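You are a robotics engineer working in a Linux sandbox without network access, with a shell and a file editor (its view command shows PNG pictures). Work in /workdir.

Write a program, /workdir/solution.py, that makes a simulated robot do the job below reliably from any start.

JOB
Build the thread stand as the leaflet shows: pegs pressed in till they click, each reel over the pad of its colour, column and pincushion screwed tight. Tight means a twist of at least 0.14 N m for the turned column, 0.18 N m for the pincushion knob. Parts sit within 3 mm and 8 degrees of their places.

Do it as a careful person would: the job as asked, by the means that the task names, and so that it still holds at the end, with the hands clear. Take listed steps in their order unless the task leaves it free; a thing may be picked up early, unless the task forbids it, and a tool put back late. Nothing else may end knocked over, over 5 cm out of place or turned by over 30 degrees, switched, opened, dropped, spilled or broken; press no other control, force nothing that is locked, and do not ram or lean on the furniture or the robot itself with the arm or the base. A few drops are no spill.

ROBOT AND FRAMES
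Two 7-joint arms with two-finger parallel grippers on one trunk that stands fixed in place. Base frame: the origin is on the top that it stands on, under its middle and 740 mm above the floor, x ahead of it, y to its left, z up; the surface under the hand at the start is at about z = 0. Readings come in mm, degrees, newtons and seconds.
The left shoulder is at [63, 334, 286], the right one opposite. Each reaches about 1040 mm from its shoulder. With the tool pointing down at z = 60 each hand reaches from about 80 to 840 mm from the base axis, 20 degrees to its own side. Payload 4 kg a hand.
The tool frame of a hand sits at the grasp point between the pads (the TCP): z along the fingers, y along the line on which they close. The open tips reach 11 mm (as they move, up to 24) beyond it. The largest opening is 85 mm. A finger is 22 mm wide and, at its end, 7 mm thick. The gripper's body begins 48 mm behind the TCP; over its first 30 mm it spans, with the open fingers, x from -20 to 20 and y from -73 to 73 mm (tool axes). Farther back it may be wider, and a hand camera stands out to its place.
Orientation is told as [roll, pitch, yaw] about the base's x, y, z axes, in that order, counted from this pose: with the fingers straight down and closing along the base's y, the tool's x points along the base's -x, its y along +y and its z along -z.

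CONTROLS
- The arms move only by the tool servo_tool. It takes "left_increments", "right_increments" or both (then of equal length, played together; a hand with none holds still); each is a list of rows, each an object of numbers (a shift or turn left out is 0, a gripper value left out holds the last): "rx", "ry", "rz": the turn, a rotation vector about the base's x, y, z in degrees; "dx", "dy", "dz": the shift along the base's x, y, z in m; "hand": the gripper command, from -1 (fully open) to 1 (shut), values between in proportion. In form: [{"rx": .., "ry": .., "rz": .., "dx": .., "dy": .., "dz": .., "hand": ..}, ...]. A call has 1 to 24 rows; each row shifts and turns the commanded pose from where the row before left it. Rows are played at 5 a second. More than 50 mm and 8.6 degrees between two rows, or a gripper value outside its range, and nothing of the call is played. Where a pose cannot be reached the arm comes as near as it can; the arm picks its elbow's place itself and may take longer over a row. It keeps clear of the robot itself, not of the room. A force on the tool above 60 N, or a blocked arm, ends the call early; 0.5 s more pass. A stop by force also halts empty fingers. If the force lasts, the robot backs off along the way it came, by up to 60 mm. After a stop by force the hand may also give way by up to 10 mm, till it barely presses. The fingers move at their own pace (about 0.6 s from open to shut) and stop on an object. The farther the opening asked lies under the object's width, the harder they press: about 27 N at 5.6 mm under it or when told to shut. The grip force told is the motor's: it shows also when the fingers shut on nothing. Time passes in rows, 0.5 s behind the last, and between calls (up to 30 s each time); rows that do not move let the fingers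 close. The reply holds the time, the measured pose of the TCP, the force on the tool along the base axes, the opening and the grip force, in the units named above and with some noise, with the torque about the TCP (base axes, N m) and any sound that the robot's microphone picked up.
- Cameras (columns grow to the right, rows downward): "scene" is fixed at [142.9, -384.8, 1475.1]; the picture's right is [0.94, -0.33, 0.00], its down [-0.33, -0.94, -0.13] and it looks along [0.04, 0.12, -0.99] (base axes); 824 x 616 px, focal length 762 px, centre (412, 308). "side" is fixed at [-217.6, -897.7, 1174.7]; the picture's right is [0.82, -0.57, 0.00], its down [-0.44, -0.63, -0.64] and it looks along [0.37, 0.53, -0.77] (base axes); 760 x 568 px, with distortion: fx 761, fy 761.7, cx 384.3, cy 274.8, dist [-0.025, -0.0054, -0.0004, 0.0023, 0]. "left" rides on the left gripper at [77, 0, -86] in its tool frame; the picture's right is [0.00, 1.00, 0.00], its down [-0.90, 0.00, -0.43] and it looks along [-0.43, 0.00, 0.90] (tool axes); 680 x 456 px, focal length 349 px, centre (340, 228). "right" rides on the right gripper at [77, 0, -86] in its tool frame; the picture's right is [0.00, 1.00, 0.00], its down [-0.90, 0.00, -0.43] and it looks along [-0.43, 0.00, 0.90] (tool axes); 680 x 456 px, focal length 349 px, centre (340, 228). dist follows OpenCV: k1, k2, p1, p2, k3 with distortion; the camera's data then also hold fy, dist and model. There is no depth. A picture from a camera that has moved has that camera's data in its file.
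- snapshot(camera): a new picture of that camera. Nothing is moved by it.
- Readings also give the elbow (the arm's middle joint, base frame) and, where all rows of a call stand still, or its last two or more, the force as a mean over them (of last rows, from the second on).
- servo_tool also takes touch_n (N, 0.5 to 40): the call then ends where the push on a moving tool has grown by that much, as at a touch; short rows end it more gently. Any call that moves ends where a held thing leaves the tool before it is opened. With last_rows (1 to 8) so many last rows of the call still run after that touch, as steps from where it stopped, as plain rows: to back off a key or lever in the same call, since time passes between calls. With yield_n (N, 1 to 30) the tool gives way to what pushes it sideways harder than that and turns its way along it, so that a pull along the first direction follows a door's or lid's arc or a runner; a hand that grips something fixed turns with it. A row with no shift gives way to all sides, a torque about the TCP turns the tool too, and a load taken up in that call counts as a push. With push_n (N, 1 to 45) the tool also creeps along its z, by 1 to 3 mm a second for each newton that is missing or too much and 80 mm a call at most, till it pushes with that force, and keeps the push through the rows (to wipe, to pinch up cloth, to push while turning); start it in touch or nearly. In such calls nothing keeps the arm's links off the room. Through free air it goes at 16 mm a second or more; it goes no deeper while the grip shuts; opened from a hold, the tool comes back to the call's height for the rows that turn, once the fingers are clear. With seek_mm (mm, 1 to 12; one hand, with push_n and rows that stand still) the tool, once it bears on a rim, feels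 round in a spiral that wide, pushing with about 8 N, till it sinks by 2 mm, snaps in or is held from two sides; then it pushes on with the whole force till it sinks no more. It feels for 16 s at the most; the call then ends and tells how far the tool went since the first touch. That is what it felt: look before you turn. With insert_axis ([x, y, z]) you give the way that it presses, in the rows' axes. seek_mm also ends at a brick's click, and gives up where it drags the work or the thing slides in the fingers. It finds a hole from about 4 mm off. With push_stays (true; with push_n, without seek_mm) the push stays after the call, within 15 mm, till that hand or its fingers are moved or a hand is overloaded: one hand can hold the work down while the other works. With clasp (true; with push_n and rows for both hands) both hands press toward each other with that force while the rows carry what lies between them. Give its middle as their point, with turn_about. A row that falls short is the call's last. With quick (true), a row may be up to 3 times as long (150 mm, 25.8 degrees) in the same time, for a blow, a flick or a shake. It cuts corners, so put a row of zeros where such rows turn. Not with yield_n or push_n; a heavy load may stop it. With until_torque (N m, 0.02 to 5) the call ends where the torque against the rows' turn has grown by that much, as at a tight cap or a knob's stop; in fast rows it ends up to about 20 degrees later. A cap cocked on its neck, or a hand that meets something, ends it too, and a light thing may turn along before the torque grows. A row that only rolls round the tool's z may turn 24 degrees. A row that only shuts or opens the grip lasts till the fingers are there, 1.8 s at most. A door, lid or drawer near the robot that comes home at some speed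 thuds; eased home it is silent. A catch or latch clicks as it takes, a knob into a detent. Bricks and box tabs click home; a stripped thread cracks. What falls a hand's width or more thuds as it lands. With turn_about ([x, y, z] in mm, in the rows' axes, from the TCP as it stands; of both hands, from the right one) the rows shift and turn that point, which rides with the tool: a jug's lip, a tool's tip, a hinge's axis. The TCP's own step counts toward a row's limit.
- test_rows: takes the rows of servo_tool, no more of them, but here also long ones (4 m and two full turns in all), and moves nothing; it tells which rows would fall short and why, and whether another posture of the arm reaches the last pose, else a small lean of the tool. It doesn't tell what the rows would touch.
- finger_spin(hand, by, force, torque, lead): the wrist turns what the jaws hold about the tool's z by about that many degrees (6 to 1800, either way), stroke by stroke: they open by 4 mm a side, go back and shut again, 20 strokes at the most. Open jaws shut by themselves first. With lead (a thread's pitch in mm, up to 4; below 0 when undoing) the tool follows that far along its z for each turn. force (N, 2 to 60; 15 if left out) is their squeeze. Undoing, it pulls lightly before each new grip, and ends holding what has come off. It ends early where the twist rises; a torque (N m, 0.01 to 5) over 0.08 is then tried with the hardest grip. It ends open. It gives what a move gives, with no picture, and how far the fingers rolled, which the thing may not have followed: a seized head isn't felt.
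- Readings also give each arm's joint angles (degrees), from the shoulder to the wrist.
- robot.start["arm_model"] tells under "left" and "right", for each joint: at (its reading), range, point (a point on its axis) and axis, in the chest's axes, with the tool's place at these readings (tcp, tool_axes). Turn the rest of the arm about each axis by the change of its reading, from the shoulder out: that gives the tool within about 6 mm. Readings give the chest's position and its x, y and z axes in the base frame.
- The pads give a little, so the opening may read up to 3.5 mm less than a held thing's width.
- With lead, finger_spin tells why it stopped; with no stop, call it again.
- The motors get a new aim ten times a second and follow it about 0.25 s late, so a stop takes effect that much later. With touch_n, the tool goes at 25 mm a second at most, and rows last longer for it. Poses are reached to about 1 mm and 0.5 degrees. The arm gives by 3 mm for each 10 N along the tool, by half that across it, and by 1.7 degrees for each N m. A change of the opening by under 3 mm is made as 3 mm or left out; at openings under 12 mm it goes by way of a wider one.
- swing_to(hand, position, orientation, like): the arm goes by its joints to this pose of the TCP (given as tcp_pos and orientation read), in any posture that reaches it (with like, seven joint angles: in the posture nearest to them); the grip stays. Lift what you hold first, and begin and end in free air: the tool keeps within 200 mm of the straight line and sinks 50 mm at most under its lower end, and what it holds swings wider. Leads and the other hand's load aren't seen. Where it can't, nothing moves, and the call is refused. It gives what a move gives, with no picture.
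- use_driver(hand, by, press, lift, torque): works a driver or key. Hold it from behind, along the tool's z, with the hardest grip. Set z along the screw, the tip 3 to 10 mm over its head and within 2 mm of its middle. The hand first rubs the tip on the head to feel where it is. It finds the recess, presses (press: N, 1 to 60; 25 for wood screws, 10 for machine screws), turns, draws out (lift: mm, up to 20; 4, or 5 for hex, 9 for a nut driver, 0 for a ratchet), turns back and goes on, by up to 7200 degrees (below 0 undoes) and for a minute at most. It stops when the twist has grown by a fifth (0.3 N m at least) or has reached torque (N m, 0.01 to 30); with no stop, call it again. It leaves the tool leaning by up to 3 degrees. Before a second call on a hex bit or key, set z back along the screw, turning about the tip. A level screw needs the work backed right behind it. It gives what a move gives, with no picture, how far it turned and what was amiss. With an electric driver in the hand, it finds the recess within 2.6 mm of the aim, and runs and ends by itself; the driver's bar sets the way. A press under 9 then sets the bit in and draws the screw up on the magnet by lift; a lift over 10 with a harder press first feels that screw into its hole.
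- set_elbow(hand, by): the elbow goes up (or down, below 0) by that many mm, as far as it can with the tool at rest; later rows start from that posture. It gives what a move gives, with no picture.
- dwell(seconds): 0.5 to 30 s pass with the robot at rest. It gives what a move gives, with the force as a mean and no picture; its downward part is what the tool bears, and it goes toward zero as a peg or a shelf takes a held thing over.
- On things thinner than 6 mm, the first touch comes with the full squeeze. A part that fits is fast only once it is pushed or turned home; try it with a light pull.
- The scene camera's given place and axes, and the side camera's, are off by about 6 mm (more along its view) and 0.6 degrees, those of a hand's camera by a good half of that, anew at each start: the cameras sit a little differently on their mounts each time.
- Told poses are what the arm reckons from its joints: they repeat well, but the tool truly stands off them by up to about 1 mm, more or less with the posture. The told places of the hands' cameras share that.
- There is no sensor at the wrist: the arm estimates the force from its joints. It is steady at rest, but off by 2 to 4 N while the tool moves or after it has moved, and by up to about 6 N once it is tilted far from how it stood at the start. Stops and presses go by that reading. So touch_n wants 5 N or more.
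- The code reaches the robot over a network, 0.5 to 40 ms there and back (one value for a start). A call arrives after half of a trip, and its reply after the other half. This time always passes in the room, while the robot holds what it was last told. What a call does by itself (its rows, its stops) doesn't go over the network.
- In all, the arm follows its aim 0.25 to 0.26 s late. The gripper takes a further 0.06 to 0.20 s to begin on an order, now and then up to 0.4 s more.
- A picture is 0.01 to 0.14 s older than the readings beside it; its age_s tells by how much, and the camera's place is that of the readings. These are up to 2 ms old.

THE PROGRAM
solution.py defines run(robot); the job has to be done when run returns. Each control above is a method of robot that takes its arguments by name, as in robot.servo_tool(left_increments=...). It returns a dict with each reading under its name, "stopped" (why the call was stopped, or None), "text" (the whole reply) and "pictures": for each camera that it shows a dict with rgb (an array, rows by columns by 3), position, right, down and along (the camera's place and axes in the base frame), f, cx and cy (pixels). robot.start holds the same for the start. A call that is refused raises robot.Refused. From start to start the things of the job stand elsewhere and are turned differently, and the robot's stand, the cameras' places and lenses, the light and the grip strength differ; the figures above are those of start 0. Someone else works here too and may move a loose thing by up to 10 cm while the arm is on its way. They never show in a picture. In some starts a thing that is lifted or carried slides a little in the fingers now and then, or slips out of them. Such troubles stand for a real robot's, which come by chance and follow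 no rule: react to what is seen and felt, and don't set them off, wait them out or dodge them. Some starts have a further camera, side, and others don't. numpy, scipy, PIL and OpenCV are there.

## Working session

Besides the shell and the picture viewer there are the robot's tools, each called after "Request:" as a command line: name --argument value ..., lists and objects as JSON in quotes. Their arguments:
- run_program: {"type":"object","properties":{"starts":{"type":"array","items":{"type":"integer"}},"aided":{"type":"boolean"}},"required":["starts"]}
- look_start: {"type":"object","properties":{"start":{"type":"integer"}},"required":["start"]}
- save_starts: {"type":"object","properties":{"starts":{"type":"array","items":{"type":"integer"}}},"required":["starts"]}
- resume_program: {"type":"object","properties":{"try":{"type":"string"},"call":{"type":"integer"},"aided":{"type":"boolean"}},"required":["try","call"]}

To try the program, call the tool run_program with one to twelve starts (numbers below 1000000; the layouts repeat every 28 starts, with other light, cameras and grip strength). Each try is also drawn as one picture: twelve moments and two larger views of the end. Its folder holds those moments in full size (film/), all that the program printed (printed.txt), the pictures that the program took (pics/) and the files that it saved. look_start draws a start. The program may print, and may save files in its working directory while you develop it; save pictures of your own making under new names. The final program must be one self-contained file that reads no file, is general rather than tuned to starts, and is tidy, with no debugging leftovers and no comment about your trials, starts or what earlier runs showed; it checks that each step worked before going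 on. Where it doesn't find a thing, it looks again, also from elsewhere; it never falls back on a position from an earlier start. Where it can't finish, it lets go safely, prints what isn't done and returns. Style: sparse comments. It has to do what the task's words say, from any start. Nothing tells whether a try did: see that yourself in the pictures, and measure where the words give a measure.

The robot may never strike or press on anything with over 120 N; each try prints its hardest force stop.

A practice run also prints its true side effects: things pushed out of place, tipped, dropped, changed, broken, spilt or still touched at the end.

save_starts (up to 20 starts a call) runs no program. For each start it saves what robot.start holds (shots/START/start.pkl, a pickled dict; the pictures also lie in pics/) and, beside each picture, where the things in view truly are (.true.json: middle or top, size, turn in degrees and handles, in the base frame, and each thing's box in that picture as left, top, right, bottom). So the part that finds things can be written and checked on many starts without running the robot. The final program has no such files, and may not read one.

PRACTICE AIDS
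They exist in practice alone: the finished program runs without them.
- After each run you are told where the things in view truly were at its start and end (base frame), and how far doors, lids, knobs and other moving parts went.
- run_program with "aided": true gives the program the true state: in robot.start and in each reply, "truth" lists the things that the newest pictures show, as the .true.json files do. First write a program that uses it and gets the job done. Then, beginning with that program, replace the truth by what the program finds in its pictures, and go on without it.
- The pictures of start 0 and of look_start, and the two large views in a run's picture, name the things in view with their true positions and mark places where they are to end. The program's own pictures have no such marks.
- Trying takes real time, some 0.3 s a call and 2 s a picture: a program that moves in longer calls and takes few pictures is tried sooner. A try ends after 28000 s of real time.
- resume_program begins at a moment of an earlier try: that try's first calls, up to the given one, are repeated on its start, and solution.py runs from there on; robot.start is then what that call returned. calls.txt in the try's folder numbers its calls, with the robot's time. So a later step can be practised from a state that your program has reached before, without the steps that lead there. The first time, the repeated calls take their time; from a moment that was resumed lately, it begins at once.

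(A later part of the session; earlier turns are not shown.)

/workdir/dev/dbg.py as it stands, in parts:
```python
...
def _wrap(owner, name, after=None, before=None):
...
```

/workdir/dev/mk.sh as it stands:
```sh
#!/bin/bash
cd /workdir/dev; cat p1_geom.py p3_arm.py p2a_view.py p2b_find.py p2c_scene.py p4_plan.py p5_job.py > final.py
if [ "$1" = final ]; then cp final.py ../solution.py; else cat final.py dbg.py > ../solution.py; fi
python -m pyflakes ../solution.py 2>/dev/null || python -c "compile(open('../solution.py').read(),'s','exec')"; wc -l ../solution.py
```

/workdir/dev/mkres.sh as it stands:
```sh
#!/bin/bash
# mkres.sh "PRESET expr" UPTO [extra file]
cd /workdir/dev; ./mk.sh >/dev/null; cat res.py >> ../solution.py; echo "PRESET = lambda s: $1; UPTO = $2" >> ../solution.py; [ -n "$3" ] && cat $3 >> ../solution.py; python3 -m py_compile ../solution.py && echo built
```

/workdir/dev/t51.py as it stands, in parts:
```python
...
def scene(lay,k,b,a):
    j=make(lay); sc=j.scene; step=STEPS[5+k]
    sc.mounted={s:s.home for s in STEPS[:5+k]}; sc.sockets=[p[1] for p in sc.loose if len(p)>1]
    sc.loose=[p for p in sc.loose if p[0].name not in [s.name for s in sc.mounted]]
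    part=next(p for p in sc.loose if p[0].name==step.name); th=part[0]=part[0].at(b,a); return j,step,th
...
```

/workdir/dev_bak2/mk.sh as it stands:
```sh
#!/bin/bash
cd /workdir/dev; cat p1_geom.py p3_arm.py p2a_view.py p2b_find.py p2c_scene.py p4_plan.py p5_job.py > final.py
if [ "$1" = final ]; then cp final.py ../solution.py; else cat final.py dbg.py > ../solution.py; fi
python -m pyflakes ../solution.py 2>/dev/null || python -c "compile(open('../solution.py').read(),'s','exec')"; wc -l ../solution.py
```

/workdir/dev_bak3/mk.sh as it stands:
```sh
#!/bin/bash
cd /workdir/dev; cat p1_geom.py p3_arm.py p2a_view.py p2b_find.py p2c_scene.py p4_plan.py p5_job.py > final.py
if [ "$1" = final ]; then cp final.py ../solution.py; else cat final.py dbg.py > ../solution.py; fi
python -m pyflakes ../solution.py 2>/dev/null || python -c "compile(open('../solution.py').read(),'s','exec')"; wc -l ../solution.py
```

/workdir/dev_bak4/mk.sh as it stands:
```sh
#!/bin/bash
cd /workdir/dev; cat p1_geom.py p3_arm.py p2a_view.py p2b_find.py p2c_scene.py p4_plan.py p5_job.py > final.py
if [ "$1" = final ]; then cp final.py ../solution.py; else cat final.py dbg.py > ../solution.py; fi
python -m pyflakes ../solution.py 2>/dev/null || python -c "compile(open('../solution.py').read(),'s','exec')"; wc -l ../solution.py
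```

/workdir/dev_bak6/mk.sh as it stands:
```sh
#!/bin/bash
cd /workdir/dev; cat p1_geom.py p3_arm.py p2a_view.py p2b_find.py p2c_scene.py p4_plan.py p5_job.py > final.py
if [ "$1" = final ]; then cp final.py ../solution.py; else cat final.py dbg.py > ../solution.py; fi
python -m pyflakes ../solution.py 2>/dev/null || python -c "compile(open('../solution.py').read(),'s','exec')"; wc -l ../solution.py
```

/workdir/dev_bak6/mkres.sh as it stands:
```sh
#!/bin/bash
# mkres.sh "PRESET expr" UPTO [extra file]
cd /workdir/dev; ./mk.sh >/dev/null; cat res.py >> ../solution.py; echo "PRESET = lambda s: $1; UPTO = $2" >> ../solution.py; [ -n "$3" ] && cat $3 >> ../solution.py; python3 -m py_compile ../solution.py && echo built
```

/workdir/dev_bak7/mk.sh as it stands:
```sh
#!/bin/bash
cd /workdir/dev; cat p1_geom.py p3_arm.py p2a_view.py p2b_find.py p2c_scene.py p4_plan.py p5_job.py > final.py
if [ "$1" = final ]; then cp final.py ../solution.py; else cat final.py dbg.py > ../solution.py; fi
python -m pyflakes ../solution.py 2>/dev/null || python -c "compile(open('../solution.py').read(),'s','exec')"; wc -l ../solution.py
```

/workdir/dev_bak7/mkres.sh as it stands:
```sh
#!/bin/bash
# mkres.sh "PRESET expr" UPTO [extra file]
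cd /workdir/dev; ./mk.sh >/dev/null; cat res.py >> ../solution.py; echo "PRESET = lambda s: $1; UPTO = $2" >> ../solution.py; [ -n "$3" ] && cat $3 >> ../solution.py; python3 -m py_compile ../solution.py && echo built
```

```bash
cd /workdir; cat dev/p4_plan.py
```

```text
# ---------------------------------------------------------------- planning

SPINS = np.arange(0.0, 360.0, 15.0)
LYING_SPINS = (0.0, 15.0, 165.0, 180.0, 195.0, 345.0)
LEAFLET_SLOPE = 0.5


class Room:
    """What one arm has to keep clear of: the ground, the things but one and the rest of the robot."""

    def __init__(self, arm, ground, robot, things, without=None):
        self.arm, self.ground, self.robot = arm, ground, np.concatenate(robot)
        # Lowered a little, so that fingertips may come close over what a part lies on.
        self.things = np.concatenate([thing.cloud() for thing in things if thing is not without]) - UP * 1.7
        self.walls = np.array([ground.far, -ground.right - 10, ground.left - 10])
        x, y, _ = np.concatenate([thing.cloud() for thing in things]).T
        self.limits = np.clip(np.max([x - ground.bay(y), -y, y], 1) + 5, self.walls, self.walls + [40, 90, 90])

    def clearance(self, pose, opening, closing_to=None, held=None):
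        """The least room that the hand, and what it holds, has left after the margins."""
        p, R = pose
        boxes = hand_boxes(opening, closing_to)
        corners = p + box_corners([boxes[0] * [1, 0, 1] - boxes[1] * [0, 1, 0], boxes[1]]) @ R.T
        rest = corners[1:].reshape(-1, 3)
        tips = p + np.mgrid[-11:12:11, -1:2:2, 0:1].reshape(3, -1).T @ np.diag([1, boxes[1][0, 1], 0]) @ R.T + boxes[1][0, 2] * R[:, 2]
        room = [10 * (tips[:, 2] - self.ground.height(tips) - 0.8).min() + 2, (rest[:, 2] - self.ground.height(rest, 30)).min() - 2,
                self.inside(corners, self.limits)]
        for cloud, margin in ((self.things, np.array([2.5, 3, 4, 5, 6, 8, 7, 8])), (self.robot, 10)):
            local = (cloud - p) @ R
            local = local[(abs(local[:, :2]) < 140).all(1) & (local[:, 2] < 60)]
            if len(local):
                room.append((box_distance(local, boxes) - margin).min())
        if held is not None:
            load = held.carried(pose)
            local = (np.concatenate([self.things, self.robot]) - load.middle) @ frame(load.axis)
            out = np.maximum([np.hypot(*local[:, :2].T) - load.shape.radius, abs(local[:, 2]) - load.shape.height / 2], 0)
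            room += [np.hypot(*out).min() - 8, load.cloud()[:, 2].min() - BOARD_TOP - 6, self.inside(load.cloud(), self.limits)]
        return min(room)

    def inside(self, points, limits):
        """The least distance to the leaflet's slope and the right and left walls."""
        x, y, z = points.reshape(-1, 3).T
        ahead = x - np.maximum(LEAFLET_SLOPE * np.minimum(z, 300), self.ground.bay(y))
        return (limits - np.max([ahead, -y, y], 1)).min()

    def fits(self, poses):
        """Whether the joints allow the poses, one after the other, with the links inside the room."""
        p, R = (np.array(column) for column in zip(*poses))
        q, elbow, wrist = self.arm.posture(p, R)
        return (np.isfinite(self.arm.strain(p, R)).all() and (abs(np.diff(q, axis=0)) < 60).all()
                and self.inside(np.stack([elbow, wrist]), self.walls) > 45)

    def route(self, a, b, opening, held=None):
        """A free way from a to b: across at the lowest height that will do, else by a detour; None if there is none."""
        ends = [(pose[0], min(self.clearance(pose, opening, held=held) - 0.5, 0)) for pose in (a, b)]

        def free(poses):
            margins = (min(8, *(least + np.linalg.norm(pose[0] - p) / 5 for p, least in ends)) for pose in poses)
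            return self.fits(poses) and all(self.clearance(pose, opening, held=held) > margin for pose, margin in zip(poses, margins))

        def through(stops):
            legs = [self.arm.arc(p, q) for p, q in zip(stops, stops[1:])]
            return [pose for leg in legs for pose in leg + leg[-1:]][:-1]

        if ends[1][1] < -2:
            return None
        first = max(min(a[0][2], 220), b[0][2])
        for height in np.arange(first, first + 90, 22):
            stops = [(np.append(pose[0][:2], height), pose[1]) for pose in (a, b)]
            legs = [Arm.line(a, stops[0]), self.arm.arc(*stops), Arm.line(stops[1], b)]
            if height < 311 and all(free(leg) for leg in legs):
                return [pose for leg in legs for pose in leg + leg[-1:]][:-1]
        stops = self.detour(a, b, lambda p, q: free(self.arm.arc(p, q)))
        return stops and through(stops)

    def detour(self, a, b, joined):
        """Stops between a and b, found by growing branches from both ends toward easy postures."""
        chance, trees = np.random.default_rng(0), ([[a]], [[b]])
        for k in range(240):
            tree, facing = trees[k % 2], trees[1 - k % 2]
            branch = tree[chance.integers(len(tree))]
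            v = self.arm.polar(branch[-1])
            v += (np.array([430, v[1], 215, 0, 0, v[5]]) - v) * chance.random(6) * 0.8 + chance.normal(size=6) * [35, 9, 20, 6, 6, 20]
            stop = self.arm.from_polar(v)
            if v[2] < 310 and joined(branch[-1], stop):
                tree.append(branch + [stop])
                for other in (facing[0], facing[chance.integers(len(facing))]):
                    if joined(stop, other[-1]):
                        return (tree[-1] + other[::-1])[::1 - 2 * (k % 2)]
        return None

    def shaft(self, pose, way, length, opening, closing_to=None):
        """The clearance along a straight approach that ends at the pose; below zero if it is not free."""
        poses = [(pose[0] + way * s, pose[1]) for s in np.linspace(0, length, int(length / 22) + 2)]
        room = self.clearance(pose, opening, closing_to)
        if room < 0 or not self.fits(poses):
            return -1.0
        return min([room] + [self.clearance(q, opening) for q in poses[1:]])

    def placings(self, held, target):
        """Free poses that put the held part where the target is, with their costs and spins, the easiest first."""
        found = []
        for spin in SPINS if target.tilt < 50 or abs(held.axis[1]) > 0.7 else LYING_SPINS:
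            pose = set_down(held, target, spin)
            cost = float(self.arm.strain(*pose)) + abs(self.arm.posture(*pose)[0][6]) / 300
            if np.isfinite(cost) and pose[1][2, 2] < -0.4:
                room = self.shaft(pose, UP, rise(held), Grasp.opening(held.shape), held.shape.width)
                if room >= 0:
                    found.append((cost + np.exp(-room / 4), spin, pose))
        return sorted(found, key=lambda entry: entry[0])

    def side_grasps(self, thing, leans, seats, skews=(None,)):
        down = thing.tilt > 50 and thing.shape.lies
        flips = (False, True) if thing.shape.reversible and down else (False,)
        choices = itertools.product(flips, seats, LYING_SPINS if down else SPINS, both_ways(leans), skews)
        return self.free_grasps([Grasp(self.arm, thing, *choice) for choice in choices], thing)

    def end_grasps(self, thing):
        skews = (0, -6, 6) if thing.shape is PEG else (0, -12, 12)
        choices = itertools.product((False, True), (0, -6, 6, -9, 9), both_ways((0, 15, 30, 37, 41, 45, 60)), skews)
        return self.free_grasps([EndGrasp(self.arm, thing, *choice) for choice in choices if thing.shape.reversible], thing)

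    def free_grasps(self, grasps, thing, most=24):
        """The grasps that have room, with their costs and poses, roughly the easiest first."""
        found, arm = [], self.arm
        for grasp in grasps if self.inside(thing.cloud(), self.limits) > 0 else []:
            pose, holds = grasp.reach(thing, self.ground)
            if holds and pose[1][2, 2] < -0.4:
                cost = float(arm.strain(*pose)) + abs(arm.posture(*pose)[0][6]) / 300 + angle(-pose[1][:, 2], UP) / 100
                if np.isfinite(cost):
                    found.append((cost + grasp.cost + 3 * abs(pose[1][2, 1]) * (thing.tilt > 50), grasp, pose))
        free, counts = [], collections.Counter()
        for cost, grasp, pose in sorted(found, key=lambda entry: entry[0]):
            if len(free) < most and counts[grasp.lean, grasp.seat] < 4:
                room = self.shaft(pose, arm.way(pose), rise(thing), grasp.gape, grasp.shape.width)
                if room >= 0:
                    counts[grasp.lean, grasp.seat] += 1
                    free.append((cost + np.exp(-room / 4), grasp, pose))
        return free

    def transfers(self, grasps, thing, targets, most=8):
        """The grasps that serve a target, each with its best target and their joint cost."""
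        found, options = [], {}
        for cost, grasp, pose in grasps:
            key = type(grasp), grasp.lean, grasp.seat
            if key not in options:
                held = grasp.hold(thing, pose)
                options[key] = [(option, target) for target in targets for option in self.placings(held, target)[:4]]
            if options[key]:
                costs = [own + np.linalg.norm(rotvec(R @ pose[1].T)) / 300 + gap(p, pose[0]) / 700 for (own, _, (p, R)), _ in options[key]]
                found.append((cost + min(costs), grasp, options[key][int(np.argmin(costs))][1]))
                if len(found) >= most:
                    break
        return found


class Grasp:
    """A way to take a part: where along its axis, the turn about that axis, and the tool's lean from it.

    With a skew the jaws open no wider than needed, go close to the boards, stand askew to a lying part and turn it
    as they shut.
    """

    def __init__(self, arm, thing, flip, seat, spin, lean, skew):
        self.arm, self.shape = arm, thing.shape
        self.flip, self.seat, self.spin, self.lean, self.skew = flip, seat, spin, lean, skew or 0
        self.axes = frame(self.orient(thing).axis) @ about(UP, spin)
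        self.gape = self.opening(thing.shape) if skew is None else thing.shape.width + 8 + 0.55 * abs(skew)
        self.margin = 6.0 if skew is None else 1.2
        self.cost = abs(self.skew) / 20 + (abs(abs(lean) - 45) / 50 if thing.tilt > 50 else abs(lean) / 25)

    def orient(self, thing):
        return thing.flipped() if self.flip else thing

    def fingertips(self, p, R):
        """The corners of both fingertips, from shut to open."""
        tip, spread = tip_reach(self.shape.width), np.linspace(self.shape.width / 2, self.gape / 2 + 8, 3)
        return p + np.array([[[[x, side * y, tip] for x in (-11, 11)] for side in (-1, 1)] for y in spread]) @ R.T

    def reach(self, thing, ground):
        """The hand's pose, kept off what the part rests on, and whether the pads then reach far enough to hold."""
        thing, shape = self.orient(thing), self.shape
        R = about(UP, self.skew) @ align(self.axes[:, 2], thing.axis) @ self.axes @ about(SIDEWAYS, -self.lean) @ DOWNWARD
        seat = thing.base + thing.axis * self.seat
        p = seat - R[:, 2] * (tip_reach(shape.width) - 12)
        tips = self.fingertips(p, R)
        if thing.tilt > 50 and shape.lies:
            lift = max((np.maximum(ground.height(tips, self.margin), seat[2] - shape.width / 2) + 1.0 - tips[..., 2]).max(), 0)
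            return (p + UP * lift, R), seat[2] - tips[0, :, :, 2].min(1).max() - lift > min(shape.width / 4, 3)
        back = max((ground.height(tips, self.margin) + 1.0 - tips[..., 2]).max() / max(-R[2, 2], 0.3), 0)
        if shape is DISH:
            back = max(back, (4.5 - (tips - thing.base) @ thing.axis).max())
        elif abs(self.lean) >= 30:
            back = max(back, 7.5 * self.arm.by_post(seat))
        return (p - R[:, 2] * back, R), back < 8

    def pose(self, thing, ground):
        return self.reach(thing, ground)[0]

    def hold(self, thing, pose):
        """The part in the tool's axes, once the jaws have centred it."""
        part = self.orient(thing).relative(pose)
        axis = unit(part.axis * [1, 0, 1])
        return part.at((part.base + part.axis * self.seat) * [1, 0, 1] - axis * self.seat, axis)

    @staticmethod
    def opening(shape):
        return shape.width + (18 if shape is KNOB else 13)


class EndGrasp(Grasp):
    """Takes a lying part by its ends; the seat lies to one side of its axis, and the tool leans round that axis."""

    def __init__(self, arm, thing, flip, seat, lean, skew):
        super().__init__(arm, thing, flip, seat, 0.0, lean, skew)
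        self.shape = thing.shape.endwise()
        self.gape, self.cost = self.shape.width + 10 + 0.5 * abs(skew), (abs(seat) + abs(skew)) / 20

    def reach(self, thing, ground):
        y, tip = about(UP, self.skew) @ self.orient(thing).axis, tip_reach(self.shape.width)
        down = unit(y * y[2] - UP)
        z = about(y, self.lean) @ down
        R = np.column_stack([np.cross(y, z), y, z])
        p = thing.middle - z * (tip - 12) + np.cross(y, down) * self.seat
        tips = self.fingertips(p, R)
        floor = np.maximum(ground.height(tips, self.margin), thing.middle[2] - thing.shape.radius - 34 * abs(y[2]))
        p = p + UP * max((floor + 1.0 - tips[..., 2]).max(), 0)
        x, _, z = (thing.middle - p) @ R
        return (p, R), min(tip - z, 11 - abs(x)) > 1.8

    def hold(self, thing, pose):
        middle = (thing.middle - pose[0]) @ pose[1] * [1, 0, 1]
        return Thing(thing.name, self.shape, middle - SIDEWAYS * self.shape.height / 2, SIDEWAYS)


def both_ways(leans):
    return sorted({side * lean for side in (1, -1) for lean in leans})


def rise(thing):
    """How far above its grasp the hand looks at a part, and lifts it to."""
    return 75.0 if thing.shape in (PEG, COLUMN) else 65.0


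def set_down(held, target, spin):
    """The pose that puts the held part where the target is, with the hand turned by spin about the part."""
    R = frame(target.axis) @ about(UP, spin) @ DOWNWARD @ align(held.axis, -UP)
    return target.base - R @ held.base, R
```

```bash
cd /workdir; python - <<'E'
import glob,cv2,numpy as np
fs=sorted((f for f in glob.glob('/workdir/runs/051_start434/pics/*') if not f.endswith('json')),key=lambda f:int(f.split('/')[-1].split('_')[0]))
print(len(fs),[f.split('/')[-1] for f in fs[55:90]])
sel=[f for f in fs if 305<=int(f.split('/')[-1].split('_')[0])<=400][:16]
ims=[]
for f in sel:
    im=cv2.resize(cv2.imread(f),(408,274)); cv2.putText(im,f.split('/')[-1],(5,20),0,0.6,(0,255,255),2); ims.append(im)
while len(ims)%4: ims.append(0*ims[0])
cv2.imwrite('my/close.png',np.vstack([np.hstack(ims[i:i+4]) for i in range(0,len(ims),4)]))
E
dev/mk.sh
```

```text
211 ['331_left.png', '340_left.png', '350_left.png', '353_left.png', '361_left.png', '368_left.png', '378_left.png', '386_left.png', '388_left.png', '398_left.png', '406_left.png', '408_left.png', '415_left.png', '422_left.png', '430_left.png', '437_left.png', '446_left.png', '455_left.png', '464_left.png', '472_left.png', '482_left.png', '489_left.png', '493_left.png', '495_left.png', '498_left.png', '500_left.png', '502_right.png', '505_right.png', '507_right.png', '509_right.png', '511_right.png', '513_right.png', '517_left.png', '525_left.png', '532_left.png']
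2144 ../solution.py
```

View /workdir/my/close.png

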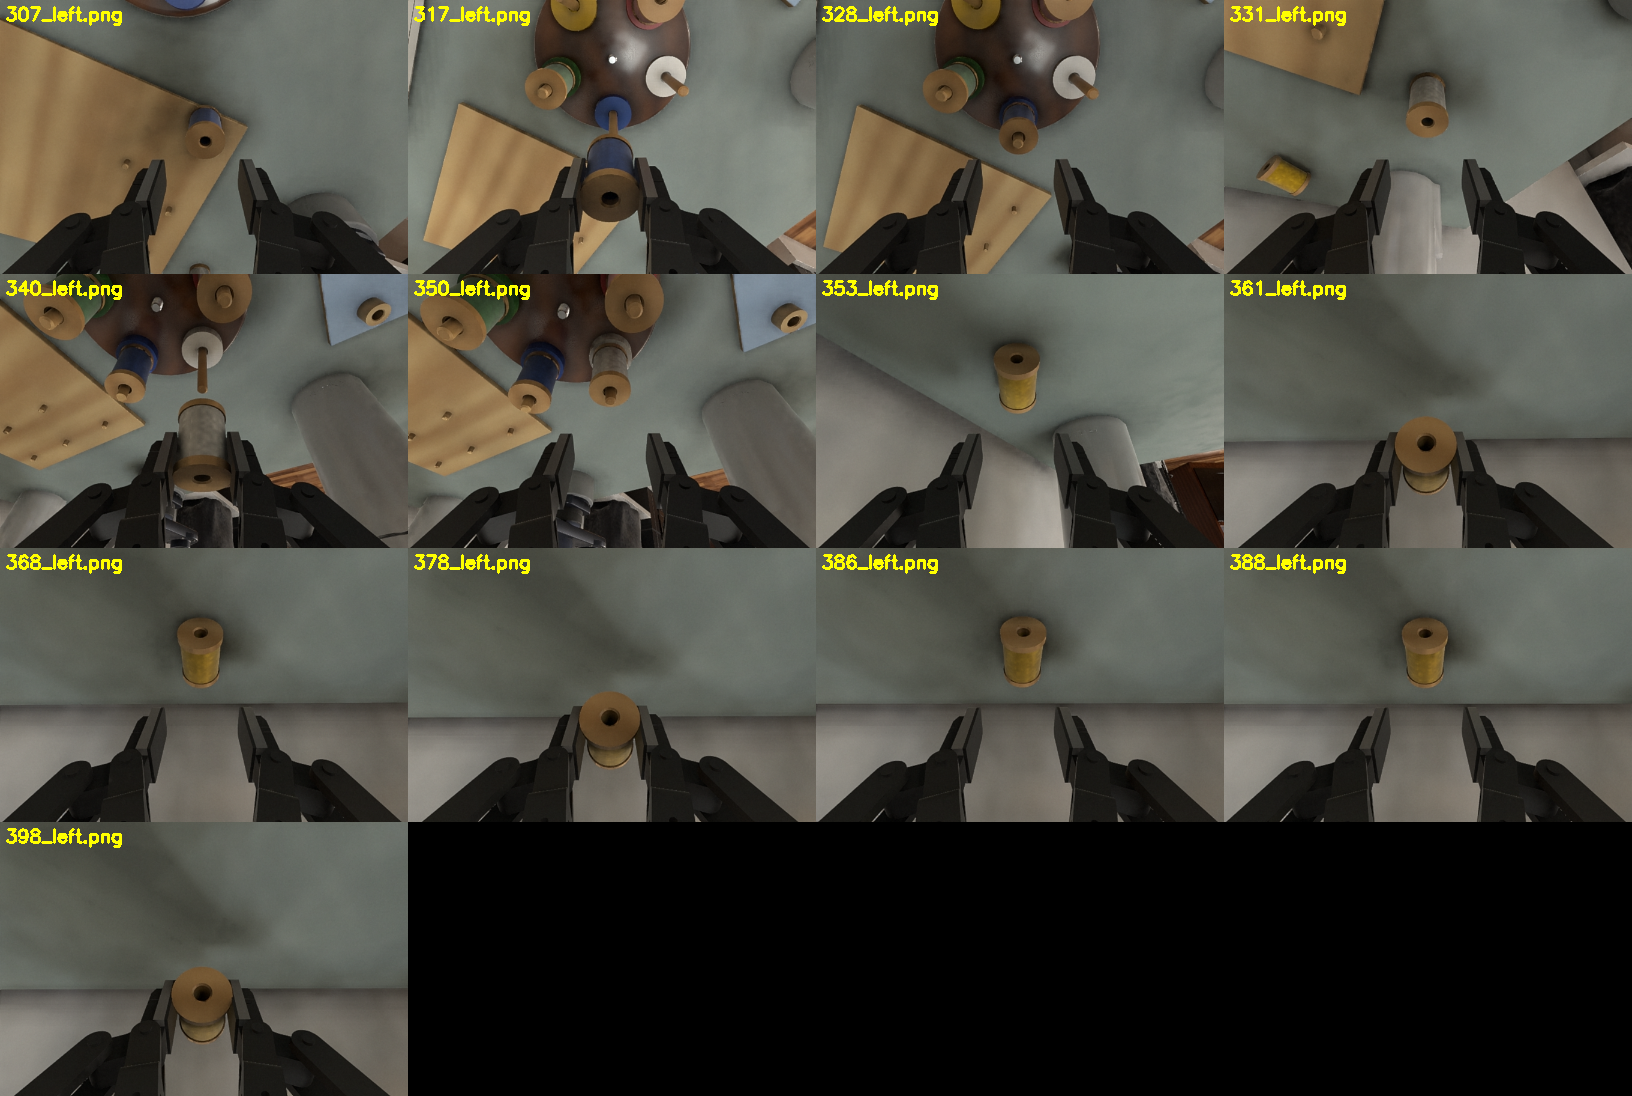

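```bash
cd /workdir; cat > dev/x1.py <<'E'

SETBACKS = 0
_G['SETBACKS'] = 0
def _dump(j, step, thing):
    import pickle
    g = j.scene.ground
    LOG('PLANS', thing.base, thing.axis, 'walls', g.far, g.left, g.right, 'failed', j.failed_grasps, [(a.name, a.shoulder, a.posts, a.parked, a.aim[0]) for a in j.arms])
_wrap(Job, 'plans', before=_dump)
E
dev/mkres.sh "s.shape is PEG or (s.name.endswith('reel') and s.pad != 'yellow')" 2 x1.py; cat dev/p3_arm.py | sed -n 1,135p
```

```text
built


# ---------------------------------------------------------------- arms

UPPER_ARM, FOREARM, WRIST = 420.8, 314.3, 309.5
JAW_SPAN = 85.0


def tip_reach(opening):
    """How far the fingertips lie beyond the TCP."""
    return np.sqrt(57.0 ** 2 - (opening / 2 - 5.5) ** 2) - 33.0


def hand_boxes(opening, closing_to=None):
    """Low and high corners, in tool axes with y mirrored, of the room that fingers, body and camera take."""
    closing_to = opening if closing_to is None else closing_to
    inner, outer, tip, back = closing_to / 2, opening / 2, tip_reach(closing_to), tip_reach(opening)
    boxes = np.array([[-11, inner, back - 18, 11, outer + 8, tip],
                      [-12, inner, back - 40, 12, outer + 16, back - 18],
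                      [-20, inner, -50, 20, outer + 31, back - 40],
                      [-20, 0, -78, 20, max(outer + 31, 60), -48],
                      [-44, 0, -130, 44, 62, -78],
                      [-47, 0, -350, 47, 47, -130],
                      [30, 0, -122, 105, 25, -66],
                      [30, 0, -205, 85, 50, -140]], float)
    return boxes[:, :3], boxes[:, 3:]


def box_corners(box):
    low, high = np.asarray(box)[..., None, :]
    return low + np.array(list(itertools.product((0, 1), repeat=3))) * (high - low)


def box_distance(points, boxes):
    """Distance of points in tool axes to each box."""
    q = np.concatenate([points[:, :1], np.abs(points[:, 1:2]), points[:, 2:]], 1)[:, None]
    return np.linalg.norm(np.maximum(np.maximum(boxes[0] - q, q - boxes[1]), 0), axis=2)


def upright(point, turn):
    """The pose with the fingers straight down and the camera toward the given heading."""
    return np.array(point, float), about(UP, float(turn)) @ DOWNWARD


def tube(a, b, radius, step=18.0):
    a, b = np.array(a, float), np.array(b, float)
    ring = flat(np.linspace(0, 360, int(6.3 * radius / step), endpoint=False)) @ frame(unit(b - a)).T * radius
    line = np.linspace(a, b, int(np.linalg.norm(b - a) / step) + 2)
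    return (line[:, None] + ring).reshape(-1, 3)


def trunk(arms, snug=False):
    """The robot's fixed parts, as convex clouds: with some room to spare, or snug and without their plinths."""
    plate = np.mgrid[-110:76:15.4, -30:31:15, 85:131:15].reshape(3, -1).T
    low, radii, step = (PLINTH.height, [PLINTH.radius + 0.5] * 3, 7.0) if snug else (0.0, (52, 52, 48), 18.0)
    tops = [arm.shoulder + UP * 50 for arm in arms] + [UP * 85]
    posts = [tube([*top[:2], low], top, radius, step) for top, radius in zip(tops, radii)]
    return posts + [plate, tube([0, 0, 130], [-150, 0, 800], 24)]


class Link:
    """The robot's calls, with its newest readings and whether a click has been heard."""

    def __init__(self, robot):
        self.robot, self.now, self.clicked = robot, dict(robot.start), False

    def call(self, name, **arguments):
        reply = getattr(self.robot, name)(**arguments)
        self.now.update(reply)
        self.clicked |= any(line.startswith('heard') and ('snap' in line or 'click' in line) for line in reply['text'].splitlines())
        return reply


class Arm:
    def __init__(self, link, name):
        self.link, self.name = link, name
        self.side = 1 if name == 'left' else -1
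        chest = np.array(link.now['chest position'])
        self.shoulder = np.append(link.now['arm_model'][name]['point'][0][:2], 0) + chest
        self.posts = self.shoulder * [[1, 1, 0], [1, -1, 0], [0, 0, 0]]
        self.aim = self.pose
        self.opening = self.read('width')
        self.held = None
        self.parked = False

    def read(self, what):
        return np.array(self.link.now[f'{self.name}_{what}'], float)

    @property
    def pose(self):
        return self.read('tcp_pos'), Rotation.from_euler('xyz', self.read('orientation'), degrees=True).as_matrix() @ LEVEL

    def posture(self, p, R):
        """Joint angles with the elbow straight up, and where the elbow and wrist then lie."""
        wrist = p - WRIST * R[..., 2]
        w = wrist - self.shoulder
        r, d = np.hypot(w[..., 0], w[..., 1]), np.linalg.norm(w, axis=-1)
        bend = 180 - np.degrees(np.arccos(np.clip((UPPER_ARM ** 2 + FOREARM ** 2 - d ** 2) / (2 * UPPER_ARM * FOREARM), -1, 1)))
        lean = np.degrees(np.arctan2(r, w[..., 2]) - np.arccos(np.clip((UPPER_ARM ** 2 + d ** 2 - FOREARM ** 2) / (2 * UPPER_ARM * d), -1, 1)))
        turn = about(UP, heading(w))
        M = np.swapaxes(turn @ about(SIDEWAYS, lean + bend), -1, -2) @ R
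        q5, q7 = heading(M[..., 2]), wrap(np.degrees(np.arctan2(M[..., 2, 1], -M[..., 2, 0])) - 180)
        q6 = np.degrees(np.arccos(np.clip(M[..., 2, 2], -1, 1)))
        s = self.side
        joints = np.stack([-s * heading(w), lean, 0 * lean, bend, s * q5, q6, s * q7], -1)
        return joints, self.shoulder + UPPER_ARM * (turn @ about(SIDEWAYS, lean))[..., 2], wrist

    def body(self, pose=None):
        """Upper arm, forearm, wrist and hand as convex clouds, at a pose or as they are now."""
        p, R = pose or self.pose
        _, elbow, wrist = self.posture(p, R)
        elbow = elbow if pose else self.read('elbow')
        hand = np.mgrid[-45:106:15, -60:61:15, -205:25:19].reshape(3, -1).T
        hand = hand[(hand[:, 0] < 25) | (hand[:, 2] < -65)]
        return [tube(self.shoulder, elbow, 55), tube(elbow, wrist, 55), tube(wrist, p - 130 * R[:, 2], 50), p + hand @ R.T]

    def strain(self, p, R):
        """A cost that grows toward the joints' limits and is infinite beyond them."""
        q, _, wrist = self.posture(p, R)
        slack = np.stack([140 - abs(q[..., 0]), q[..., 1] + 25, 143 - q[..., 3], q[..., 3] - 23, 110 - abs(q[..., 4]),
                          q[..., 5] - 10, 113 - q[..., 5], 165 - abs(q[..., 6]), gap(wrist, self.shoulder) / 4 - 25], -1)
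        scale = np.array([20, 10, 5, 10, 30, 8, 8, 25, 10])
        return np.where(slack.min(-1) > 0, np.exp(-np.maximum(slack, 0) / scale).sum(-1), np.inf)

    def by_post(self, point):
        """From 0, away from the posts of the arms and the mast, to 1 right beside one."""
        return np.clip((100 - gap(point, self.posts).min()) / 10, 0, 1)

    def way(self, pose):
        """The direction from which the open fingers come: from above along their faces, beside a post along their length."""
        R, share = pose[1], self.by_post(pose[0])
        return unit((1 - share) * unit(UP - R[:, 1] * R[2, 1]) - share * R[:, 2])

    def polar(self, pose):
        """The wrist's distance and heading from the shoulder, the TCP's height, the tool's two tilts and its roll."""
```

Request:
resume_program --try "051_start434" --call 312 --aided true

```text
start 434: the program ran to its end; ended at 706 s after 147 calls; force stops 0; side effects: none; picture: runs/052_start434/film.png
truly, at the start (base frame, mm): thread stand foot middle [280.0, -217.0, 18.0], turned -5.0 degrees; red cotton reel middle [301.0, -24.0, 31.0], turned 155.0 degrees; yellow cotton reel middle [214.0, 220.0, 16.0], turned 174.0 degrees; green cotton reel middle [240.0, 154.0, 31.0], turned 81.0 degrees; blue cotton reel middle [193.0, -74.0, 31.0], turned 11.0 degrees; white cotton reel middle [97.0, 158.0, 23.0], turned -175.0 degrees; pin dish middle [258.0, -575.0, 16.0], turned 27.0 degrees; wooden peg middle [175.0, -380.0, 42.0], turned -90.0 degrees; wooden peg middle [175.0, -430.0, 42.0], turned -90.0 degrees; wooden peg middle [175.0, -480.0, 42.0], turned -90.0 degrees; wooden peg middle [175.0, -530.0, 42.0], turned -90.0 degrees; wooden peg middle [175.0, -580.0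, 42.0], turned -90.0 degrees; turned column middle [250.0, -380.0, 63.0], turned -90.0 degrees; pincushion knob middle [340.0, -433.0, 33.0], turned -139.0 degrees; thread stand leaflet middle [557.0, -210.0, 133.0], turned -91.0 degrees; thread stand board middle [280.0, -480.0, 12.0], turned -90.0 degrees
truly, at the end (base frame, mm): thread stand foot middle [280.0, -217.0, 18.0], turned -5.0 degrees; red cotton reel middle [275.0, -272.0, 56.0], turned 89.0 degrees; yellow cotton reel middle [345.0, 325.0, 15.0], turned 0.0 degrees; green cotton reel middle [317.0, -176.0, 56.0], turned 60.0 degrees; blue cotton reel middle [252.0, -171.0, 56.0], turned 16.0 degrees; white cotton reel middle [227.0, -229.0, 56.0], turned -139.0 degrees; pin dish middle [258.0, -574.0, 16.0], turned 26.0 degrees; wooden peg middle [275.0, -272.0, 56.0], turned -60.0 degrees; wooden peg middle [331.0, -239.0, 56.0], turned -42.0 degrees; wooden peg middle [317.0, -176.0, 56.0], turned -2.0 degrees; wooden peg middle [252.0, -170.0, 56.0], turned 6.0 degrees; wooden peg middle [227.0, -230.0, 56.0], turned -17.0 degrees; turned column middle [250.0, -379.0, 63.0], turned -90.0 degrees; pincushion knob middle [340.0, -433.0, 33.0], turned -139.0 degrees; thread stand board middle [280.0, -479.0, 12.0], turned -90.0 degrees; reel board middle [280.0, 50.0, 9.0], turned -90.0 degrees
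Setback: the yellow reel does not come to lie so that it can be fitted.
Giving up: the yellow reel could not be fitted.
Not done: yellow reel, column, dish, knob.
sim 706 s, real 240 s
```

```bash
cd /workdir; grep -v "   pic\|   #" runs/052_start434/log.txt | cut -c1-330 | head -50; cat dev/p2a_view.py | sed -n 60,135p; grep -n "class Ground" -A95 dev/p2*.py | cut -d- -f3- | head -120
```

```text
[475] TROUBLE NoneType: None []
[477] SURVEY call 1
[498]   foot found True foot [ 280.6 -212.    17.5] t0.0 err [ 0.6  5.  -0.5] tt0 [0.77, 0.77]
[511]    test_rows every row is in reach
[527]   trim left [ 1.   0.2  0.4 -0.3  0.1  0.1] [0.8, 0.8]
[550]   trim right [2.5 1.2 1.3 0.2 0.3 0.1] [0.84, 0.84]
[550]   parts 4 yel[211, 335, 17]/90 col[251, -378, 62]/0 kno[341, -432, 33]/0 dis[258, -574, 16]/0 ground -840.0 425.0 440.0 12
[550] STEP yellow reel call 40
[550] PLANS [230.1 321.8  16.5] [-0.8  0.6  0. ] walls 440.0 425.0 -840.0 failed set() [('left', array([ 60.1, 329.9, 285.9]), array([[  60.1,  329.9,    0. ],
       [  60.1, -329.9,    0. ],
       [   0. ,    0. ,    0. ]]), True, array([339.9, 319.1, 270. ])), ('right', array([  60.1, -330.1,  285.9]), array([[  60.1, -330.1,    0. ],
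       [  60.1,  330.1,    0. ],
       [   0. ,   -0. ,    0. ]]), False, array([ 287.7, -213.1,  155. ]))]
[573]  grasp left spin 0.0 lean 60 True 32 q [ 12.  29.  -6. 132.  14.  50.   3.]
[573]   refit yellow reel [211.1 335.3  15.6] t90.1 err [-0.9 -0.7 -0.4] tt90 S0.97 moved [-0.1  0.5 -1. ] 2
[581]  put_down [ 95. -25.   0.] [0. 0. 1.]
[581]    no route left [223.4 326.8  91.9] [105.4 -27.8  82.5]
[581]  carried [ 95. -25.   0.] spin None w 31.1 q [ 12.  28.  -6. 132.  14.  49.   4.]
[581]  put_down [345. 325.   0.] [0. 0. 1.]
[581]  carried [345. 325.   0.] spin None w 31.1 q [ 12.  28.  -6. 132.  14.  49.   4.]
[581]  put_down [345. 250.   0.] [0. 0. 1.]
[581]  carried [345. 250.   0.] spin None w 31.1 q [ 12.  28.  -6. 132.  14.  49.   4.]
[581]  put_down [95. 50.  0.] [0. 0. 1.]
[581]  carried [95. 50.  0.] spin None w 31.1 q [ 12.  28.  -6. 132.  14.  49.   4.]
[581]  put_down [ 95. -25.   0.] [0. 0. 1.]
[581]    no route left [223.4 326.8  91.9] [105.4 -27.8  82.5]
[581]  carried [ 95. -25.   0.] spin None w 31.1 q [ 12.  28.  -6. 132.  14.  49.   4.]
[581]  put_down [  95. -625.    0.] [0. 0. 1.]
[581]  carried [  95. -625.    0.] spin None w 31.1 q [ 12.  28.  -6. 132.  14.  49.   4.]
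[581]  put_down [ 195. -675.    0.] [0. 0. 1.]
[581]  carried [ 195. -675.    0.] spin None w 31.1 q [ 12.  28.  -6. 132.  14.  49.   4.]
[581]  put_down [ 320. -675.    0.] [0. 0. 1.]
[581]  carried [ 320. -675.    0.] spin None w 31.1 q [ 12.  28.  -6. 132.  14.  49.   4.]
[581]  put_down [ 120. -700.    0.] [0. 0. 1.]
[581]  carried [ 120. -700.    0.] spin None w 31.1 q [ 12.  28.  -6. 132.  14.  49.   4.]
[581]  put_down [ 245. -725.    0.] [0. 0. 1.]
[581]  carried [ 245. -725.    0.] spin None w 31.1 q [ 12.  28.  -6. 132.  14.  49.   4.]
[581]  put_down [ 370. -725.    0.] [0. 0. 1.]
[581]  carried [ 370. -725.    0.] spin None w 31.1 q [ 12.  28.  -6. 132.  14.  49.   4.]
[581]  put_down [345. 348.  19.] [ 0. -1.  0.]
[584]  carried [345. 348.  19.] spin 0.0 w 31.1 q [ 24.  34. -11. 128.  44.  47.  18.]
[584]   held yellow reel [344.2 325.1  63.4] t90.1 err [-0.8  0.1 -0.6] tt90 base [-27.2   0.4  28.1] was [-27.2   0.   28. ] tilt 60.1 S0.94 8
[590] PLANS [345. 348.  16.] [ 0. -1.  0.] walls 440.0 425.0 -840.0 failed set() [('left', array([ 60.1, 329.9, 285.9]), array([[  60.1,  329.9,    0. ],
       [  60.1, -329.9,    0. ],
       [   0. ,    0. ,    0. ]]), False, array([345.2, 310.4,  96. ])), ('right', array([  60.1, -330.1,  285.9]), array([[  60.1, -330.1,    0. ],
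       [  60.1,  330.1,    0. ],
       [   0. ,   -0. ,    0. ]]), True, array([ 228.1, -554.1,  270. ]))]
[596]  grasp left spin 0.0 lean 60 False 32 q [ 22.  31. -12. 127.  42.  50.  21.]
[596]   refit yellow reel [348.8 324.4  15.9] t89.7 err [-1.2 -0.6 -0.1] tt90 S0.93 moved [ 3.8 -0.6 -0.1] 2
[603]  put_down [ 95. -25.   0.] [0. 0. 1.]
        return place.astype(np.float32) + rays * np.float32(place[2] - height) / np.maximum(-rays[..., 2:], 1)

    def cells(self, uv):
        """The maps' rows and columns at these picture points."""
        return tuple(np.moveaxis(np.clip((uv + 0.5) // 2, 0, self.size // 2 - 1).astype(int), -1, 0)[::-1])

    def sees(self, points, things):
        """Which points are in the picture and hidden by neither the hand nor the things."""
        place = self.camera()[0]
        uv = self.project(points)
        seen = ((uv > 4) & (uv < self.size - 5)).all(1)
        start, rays = (place - self.pose[0]) @ self.pose[1], (points - place) @ self.pose[1]
        for corners in self.hand():
            cuts = (corners[:, None] - start) / np.where(abs(rays) < 1e-9, 1e-9, rays)
            enter, leave = cuts.min(0).max(1), cuts.max(0).min(1)
            seen &= ~((enter < leave) & (enter < 1) & (leave > 0))
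        for thing in things:
            if seen.any():
                seen[seen] = ~thing.hides(points[seen], place)
        return seen

    def edges(self, uv, normals, reach):
        """Contrast along each normal, in steps of half a pixel."""
        steps = np.arange(-reach - 1, reach + 1.01, 0.5)
        across = normals[:, ::-1] * [1, -1]
        lines = (uv[:, None, None] + across[:, None, None] * np.array([-1.0, 0, 1])[:, None, None]
                 + normals[:, None, None] * steps[:, None]).astype(np.float32)
        colours = cv2.remap(self.rgb, lines.reshape(len(uv), -1, 2), None, cv2.INTER_CUBIC, borderMode=cv2.BORDER_REPLICATE)
        colours = colours.reshape(len(uv), 3, -1, 3).mean(1) @ np.array([[1 / 3, 1.3, 0], [1 / 3, -1.3, -1.3], [1 / 3, 0, 1.3]])
        change = colours[:, 4:] - colours[:, :-4]
        return steps[2:-2], np.linalg.norm(change, axis=2) / (colours[..., 0].mean(1, keepdims=True) + 25)


def fit(build, spread, views, others=(), slack=3.0, trimmed=False):
    """Moves the things that build(x) gives until their contours lie on the pictures' edges.

    x starts at zero with the given spread; if trimmed, its last six numbers adjust the camera.
    Returns x, and the share of the contours that found an edge.
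    """
    spread = np.array(spread, float)
    x, nudges = np.zeros(len(spread)), np.diag(np.full(len(spread), 0.05))
    for width in slack * np.array([1, 0.7, 0.45, 0.3, 0, 0]):
        variants = [(build(v), v[-6:] if trimmed else 0.0) for v in [x, *(x + nudges)]]
        things, trim = variants[0]
        found = []
        for view in views:
            place = view.camera(trim)[0]
            scale = view.picture['f'] / np.linalg.norm(things[0].middle - place)
            lines = [thing.contour(place, 5 / scale) for thing in things]
            points, tangents = (np.concatenate(column) for column in zip(*lines))
            seen = view.sees(points, [*things, *others])
            if seen.sum() < 8:
                continue
            uv = np.array([view.project(np.concatenate([new.base + (line[0] - old.base) @ align(old.axis, new.axis).T
                                                        for line, old, new in zip(lines, things, moved)])[seen], shift)
                           for moved, shift in variants])
            normals = unit(view.project(points[seen] + tangents[seen] * 0.2, trim) - uv[0])[:, ::-1] * [1, -1]
            blur = max(width * scale, 1.0)
            steps, contrast = view.edges(uv[0], normals, np.ceil(2 * blur) + 1)
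            inner = contrast[:, 1:-1]
            peaks = (inner >= contrast[:, :-2]) & (inner >= contrast[:, 2:])
            best = (peaks * np.sqrt(inner) * np.exp(-0.5 * (steps[1:-1] / blur) ** 2)).argmax(1) + 1
            before, at, after = (contrast[np.arange(len(best)), best + k] for k in (-1, 0, 1))
            miss = steps[best] + 0.25 * np.clip((after - before) / np.maximum(2 * at - before - after, 1e-6), -1, 1)
            strength = np.clip((at - 0.04) / 0.15, 0, 1) * peaks.any(1)
            found.append((((uv[1:] - uv[0]) * normals).sum(2).T / 0.05, miss, strength, np.full(len(miss), 0.6 * blur)))
        if not found:
            return x, 0.0
        slopes, miss, strength, scatter = (np.concatenate(column) for column in zip(*found))
        change = np.zeros(len(x))
        for _ in range(4):
            weights = strength / (scatter ** 2 + (miss - slopes @ change) ** 2) / 3
            firmness = slopes.T @ (slopes * weights[:, None]) + np.diag(spread ** -2)
            change = np.linalg.solve(firmness, slopes.T @ (weights * miss) - x / spread ** 2)
        x = x + change
    return x, np.mean(np.minimum(2 * strength, 1) * (abs(miss - slopes @ change) < 1.0))
dev/p2b_find.py:73:class Ground:
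    """The table's side edges, the leaflet's lower edge, the bays of bare table beside it and the two boards.

    The edges also keep what was seen earlier, and stay within any wall that a hand has felt.
    """

    def __init__(self, views, earlier=None):
        votes, seen = np.zeros((len(NAMES), *CELLS.shape[:2])), np.zeros(CELLS.shape[:2])
        for view in views:
            cells = view.cells(view.project(CELLS + UP * BOARD_TOP / 2))
            votes += view.clear[cells] & (labels(view)[cells] == np.arange(len(NAMES))[:, None, None])
            seen += view.clear[cells]
        share = dict(zip(NAMES, votes / np.maximum(seen, 1)))
        x, y = CELLS[:, 0, 0], CELLS[0, :, 1]
        counts = dict(zip(NAMES, votes[:, (x > 40) & (x < 340)].sum(1)))
        table = counts['table'] > 2.3 * (counts['steel'] + counts['white'] + counts['white pad']) + 12
        strips, _ = ndimage.label(ndimage.binary_closing(ndimage.binary_opening(table, np.ones(4)) | (abs(y) < 380), np.ones(65)))
        span = [*y[strips == strips[y == 0]], *((earlier.right, earlier.left) if earlier else ())]
        self.felt = earlier.felt if earlier else [-np.inf, np.inf]
        self.right, self.left = np.clip([min(span), max(span)], *self.felt)
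        inside = (CELLS[..., 1] > self.right) & (CELLS[..., 1] < self.left)
        self.boards = {}
        for name in ('tray', 'wood'):
            mask = ndimage.binary_fill_holes(ndimage.binary_closing(inside & (share[name] > 0.4), np.ones((3, 3))))
            patches, count = ndimage.label(ndimage.binary_opening(mask, np.ones((10, 10))))
            if count:
                patch = CELLS[patches == 1 + np.bincount(patches.ravel())[1:].argmax()]
                middle, size, turn = cv2.minAreaRect(patch[:, :2].astype(np.float32))
                self.boards[name] = Board([*middle, 0], turn, np.array(size) + CELL)
        paper = ndimage.binary_closing(share['white pad'] + share['white'] + share['steel'] > 0.5, np.ones((1, 9)))
        rows = x[((paper & inside & (abs(CELLS[..., 1] - self.middle()) < 300)).sum(1) * CELL > 150) & (x > 250)]
        self.far = max(self.corners()[:, 0].max(), rows.min() - 25 if len(rows) else 0)
        bare = share['table'][abs(x - self.far - 110) < 55].mean(0) > 0.7
        bare = ndimage.binary_closing(bare | ~inside[0], np.ones(25))
        depths = np.clip(2 * CELL * ndimage.distance_transform_edt(bare) - 40, 0, BAY_DEPTH)
        self.bays = np.maximum(depths, earlier.bays if earlier else 0)

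    def fit_boards(self, views):
        """Fits the boards, so far known from their colours, to the edges."""
        for name, rough in self.boards.items():
            def moved(x):
                return Board(rough.base + [x[0], x[1], 0], (rough.turn + 45) % 90 - 45 + x[2])

            x, support = fit(lambda x: [moved(x)], [6, 6, 2], views, slack=7.0)
            self.boards[name] = moved(x) if support > 0.55 else rough

    def corners(self):
        return np.concatenate([board.corners for board in self.boards.values()] or [[[300, 0]]])

    def middle(self):
        return self.corners()[:, 1].mean()

    def on_board(self, name, points, margin):
        return self.boards[name].covers(points, margin) if name in self.boards else np.zeros(points.shape[:-1], bool)

    def height(self, points, margin=1.0):
        return BOARD_TOP * (self.on_board('tray', points, margin) | self.on_board('wood', points, margin))

    def bearing(self, thing):
        """The thing, raised if it seems to have sunk in."""
        cloud = thing.cloud()
        return thing.at(thing.base + UP * max((self.height(cloud, -4) - cloud[:, 2]).max() - 0.5, 0))

    def bay(self, y):
        """How far the table is free beyond the leaflet's lower edge."""
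        return np.interp(y, CELLS[0, :, 1], self.bays)

    def holds(self, points, margin=0.0):
        y = points[..., 1]
        return (points[..., 0] < self.far + self.bay(y) + 25 - margin) & (y > self.right + margin) & (y < self.left - margin)

    def spots(self):
        """Places on the bare table, away from its edges and the boards."""
        cells = CELLS[::5, ::5].reshape(-1, 3)
        return cells[self.holds(cells, 80) & (self.height(cells, 40) == 0) & (cells[:, 0] > 80) & (cells[:, 0] < self.far - 55)]


def evidence(things, view, ground, shifts, others=()):
    """The things' patches that the view shows: their area, and their summed odds at each shift along the ground."""
    place = view.camera()[0]
    columns = []
    for thing in things:
        points, normals, areas, materials = thing.shape.patches
        axes = frame(thing.axis)
        points = thing.base + points @ axes.T
        facing = (unit(place - points) * (normals @ axes.T)).sum(1)
        columns.append([column[facing > 0.1] for column in (points, areas * facing, materials)])
    points, areas, materials = (np.concatenate(column) for column in zip(*columns))
    seen = view.sees(points, [*things, *others])
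    middle = things[0].middle
    row, column = view.cells(view.project(points[seen]) + (view.project(middle + shifts) - view.project(middle))[:, None])
    return areas[seen].sum(), odds(view, ground)[materials[seen], row, column] @ areas[seen] / 10


def best_views(views, point, others, most=4):
    """The nearest views that show the point."""
```

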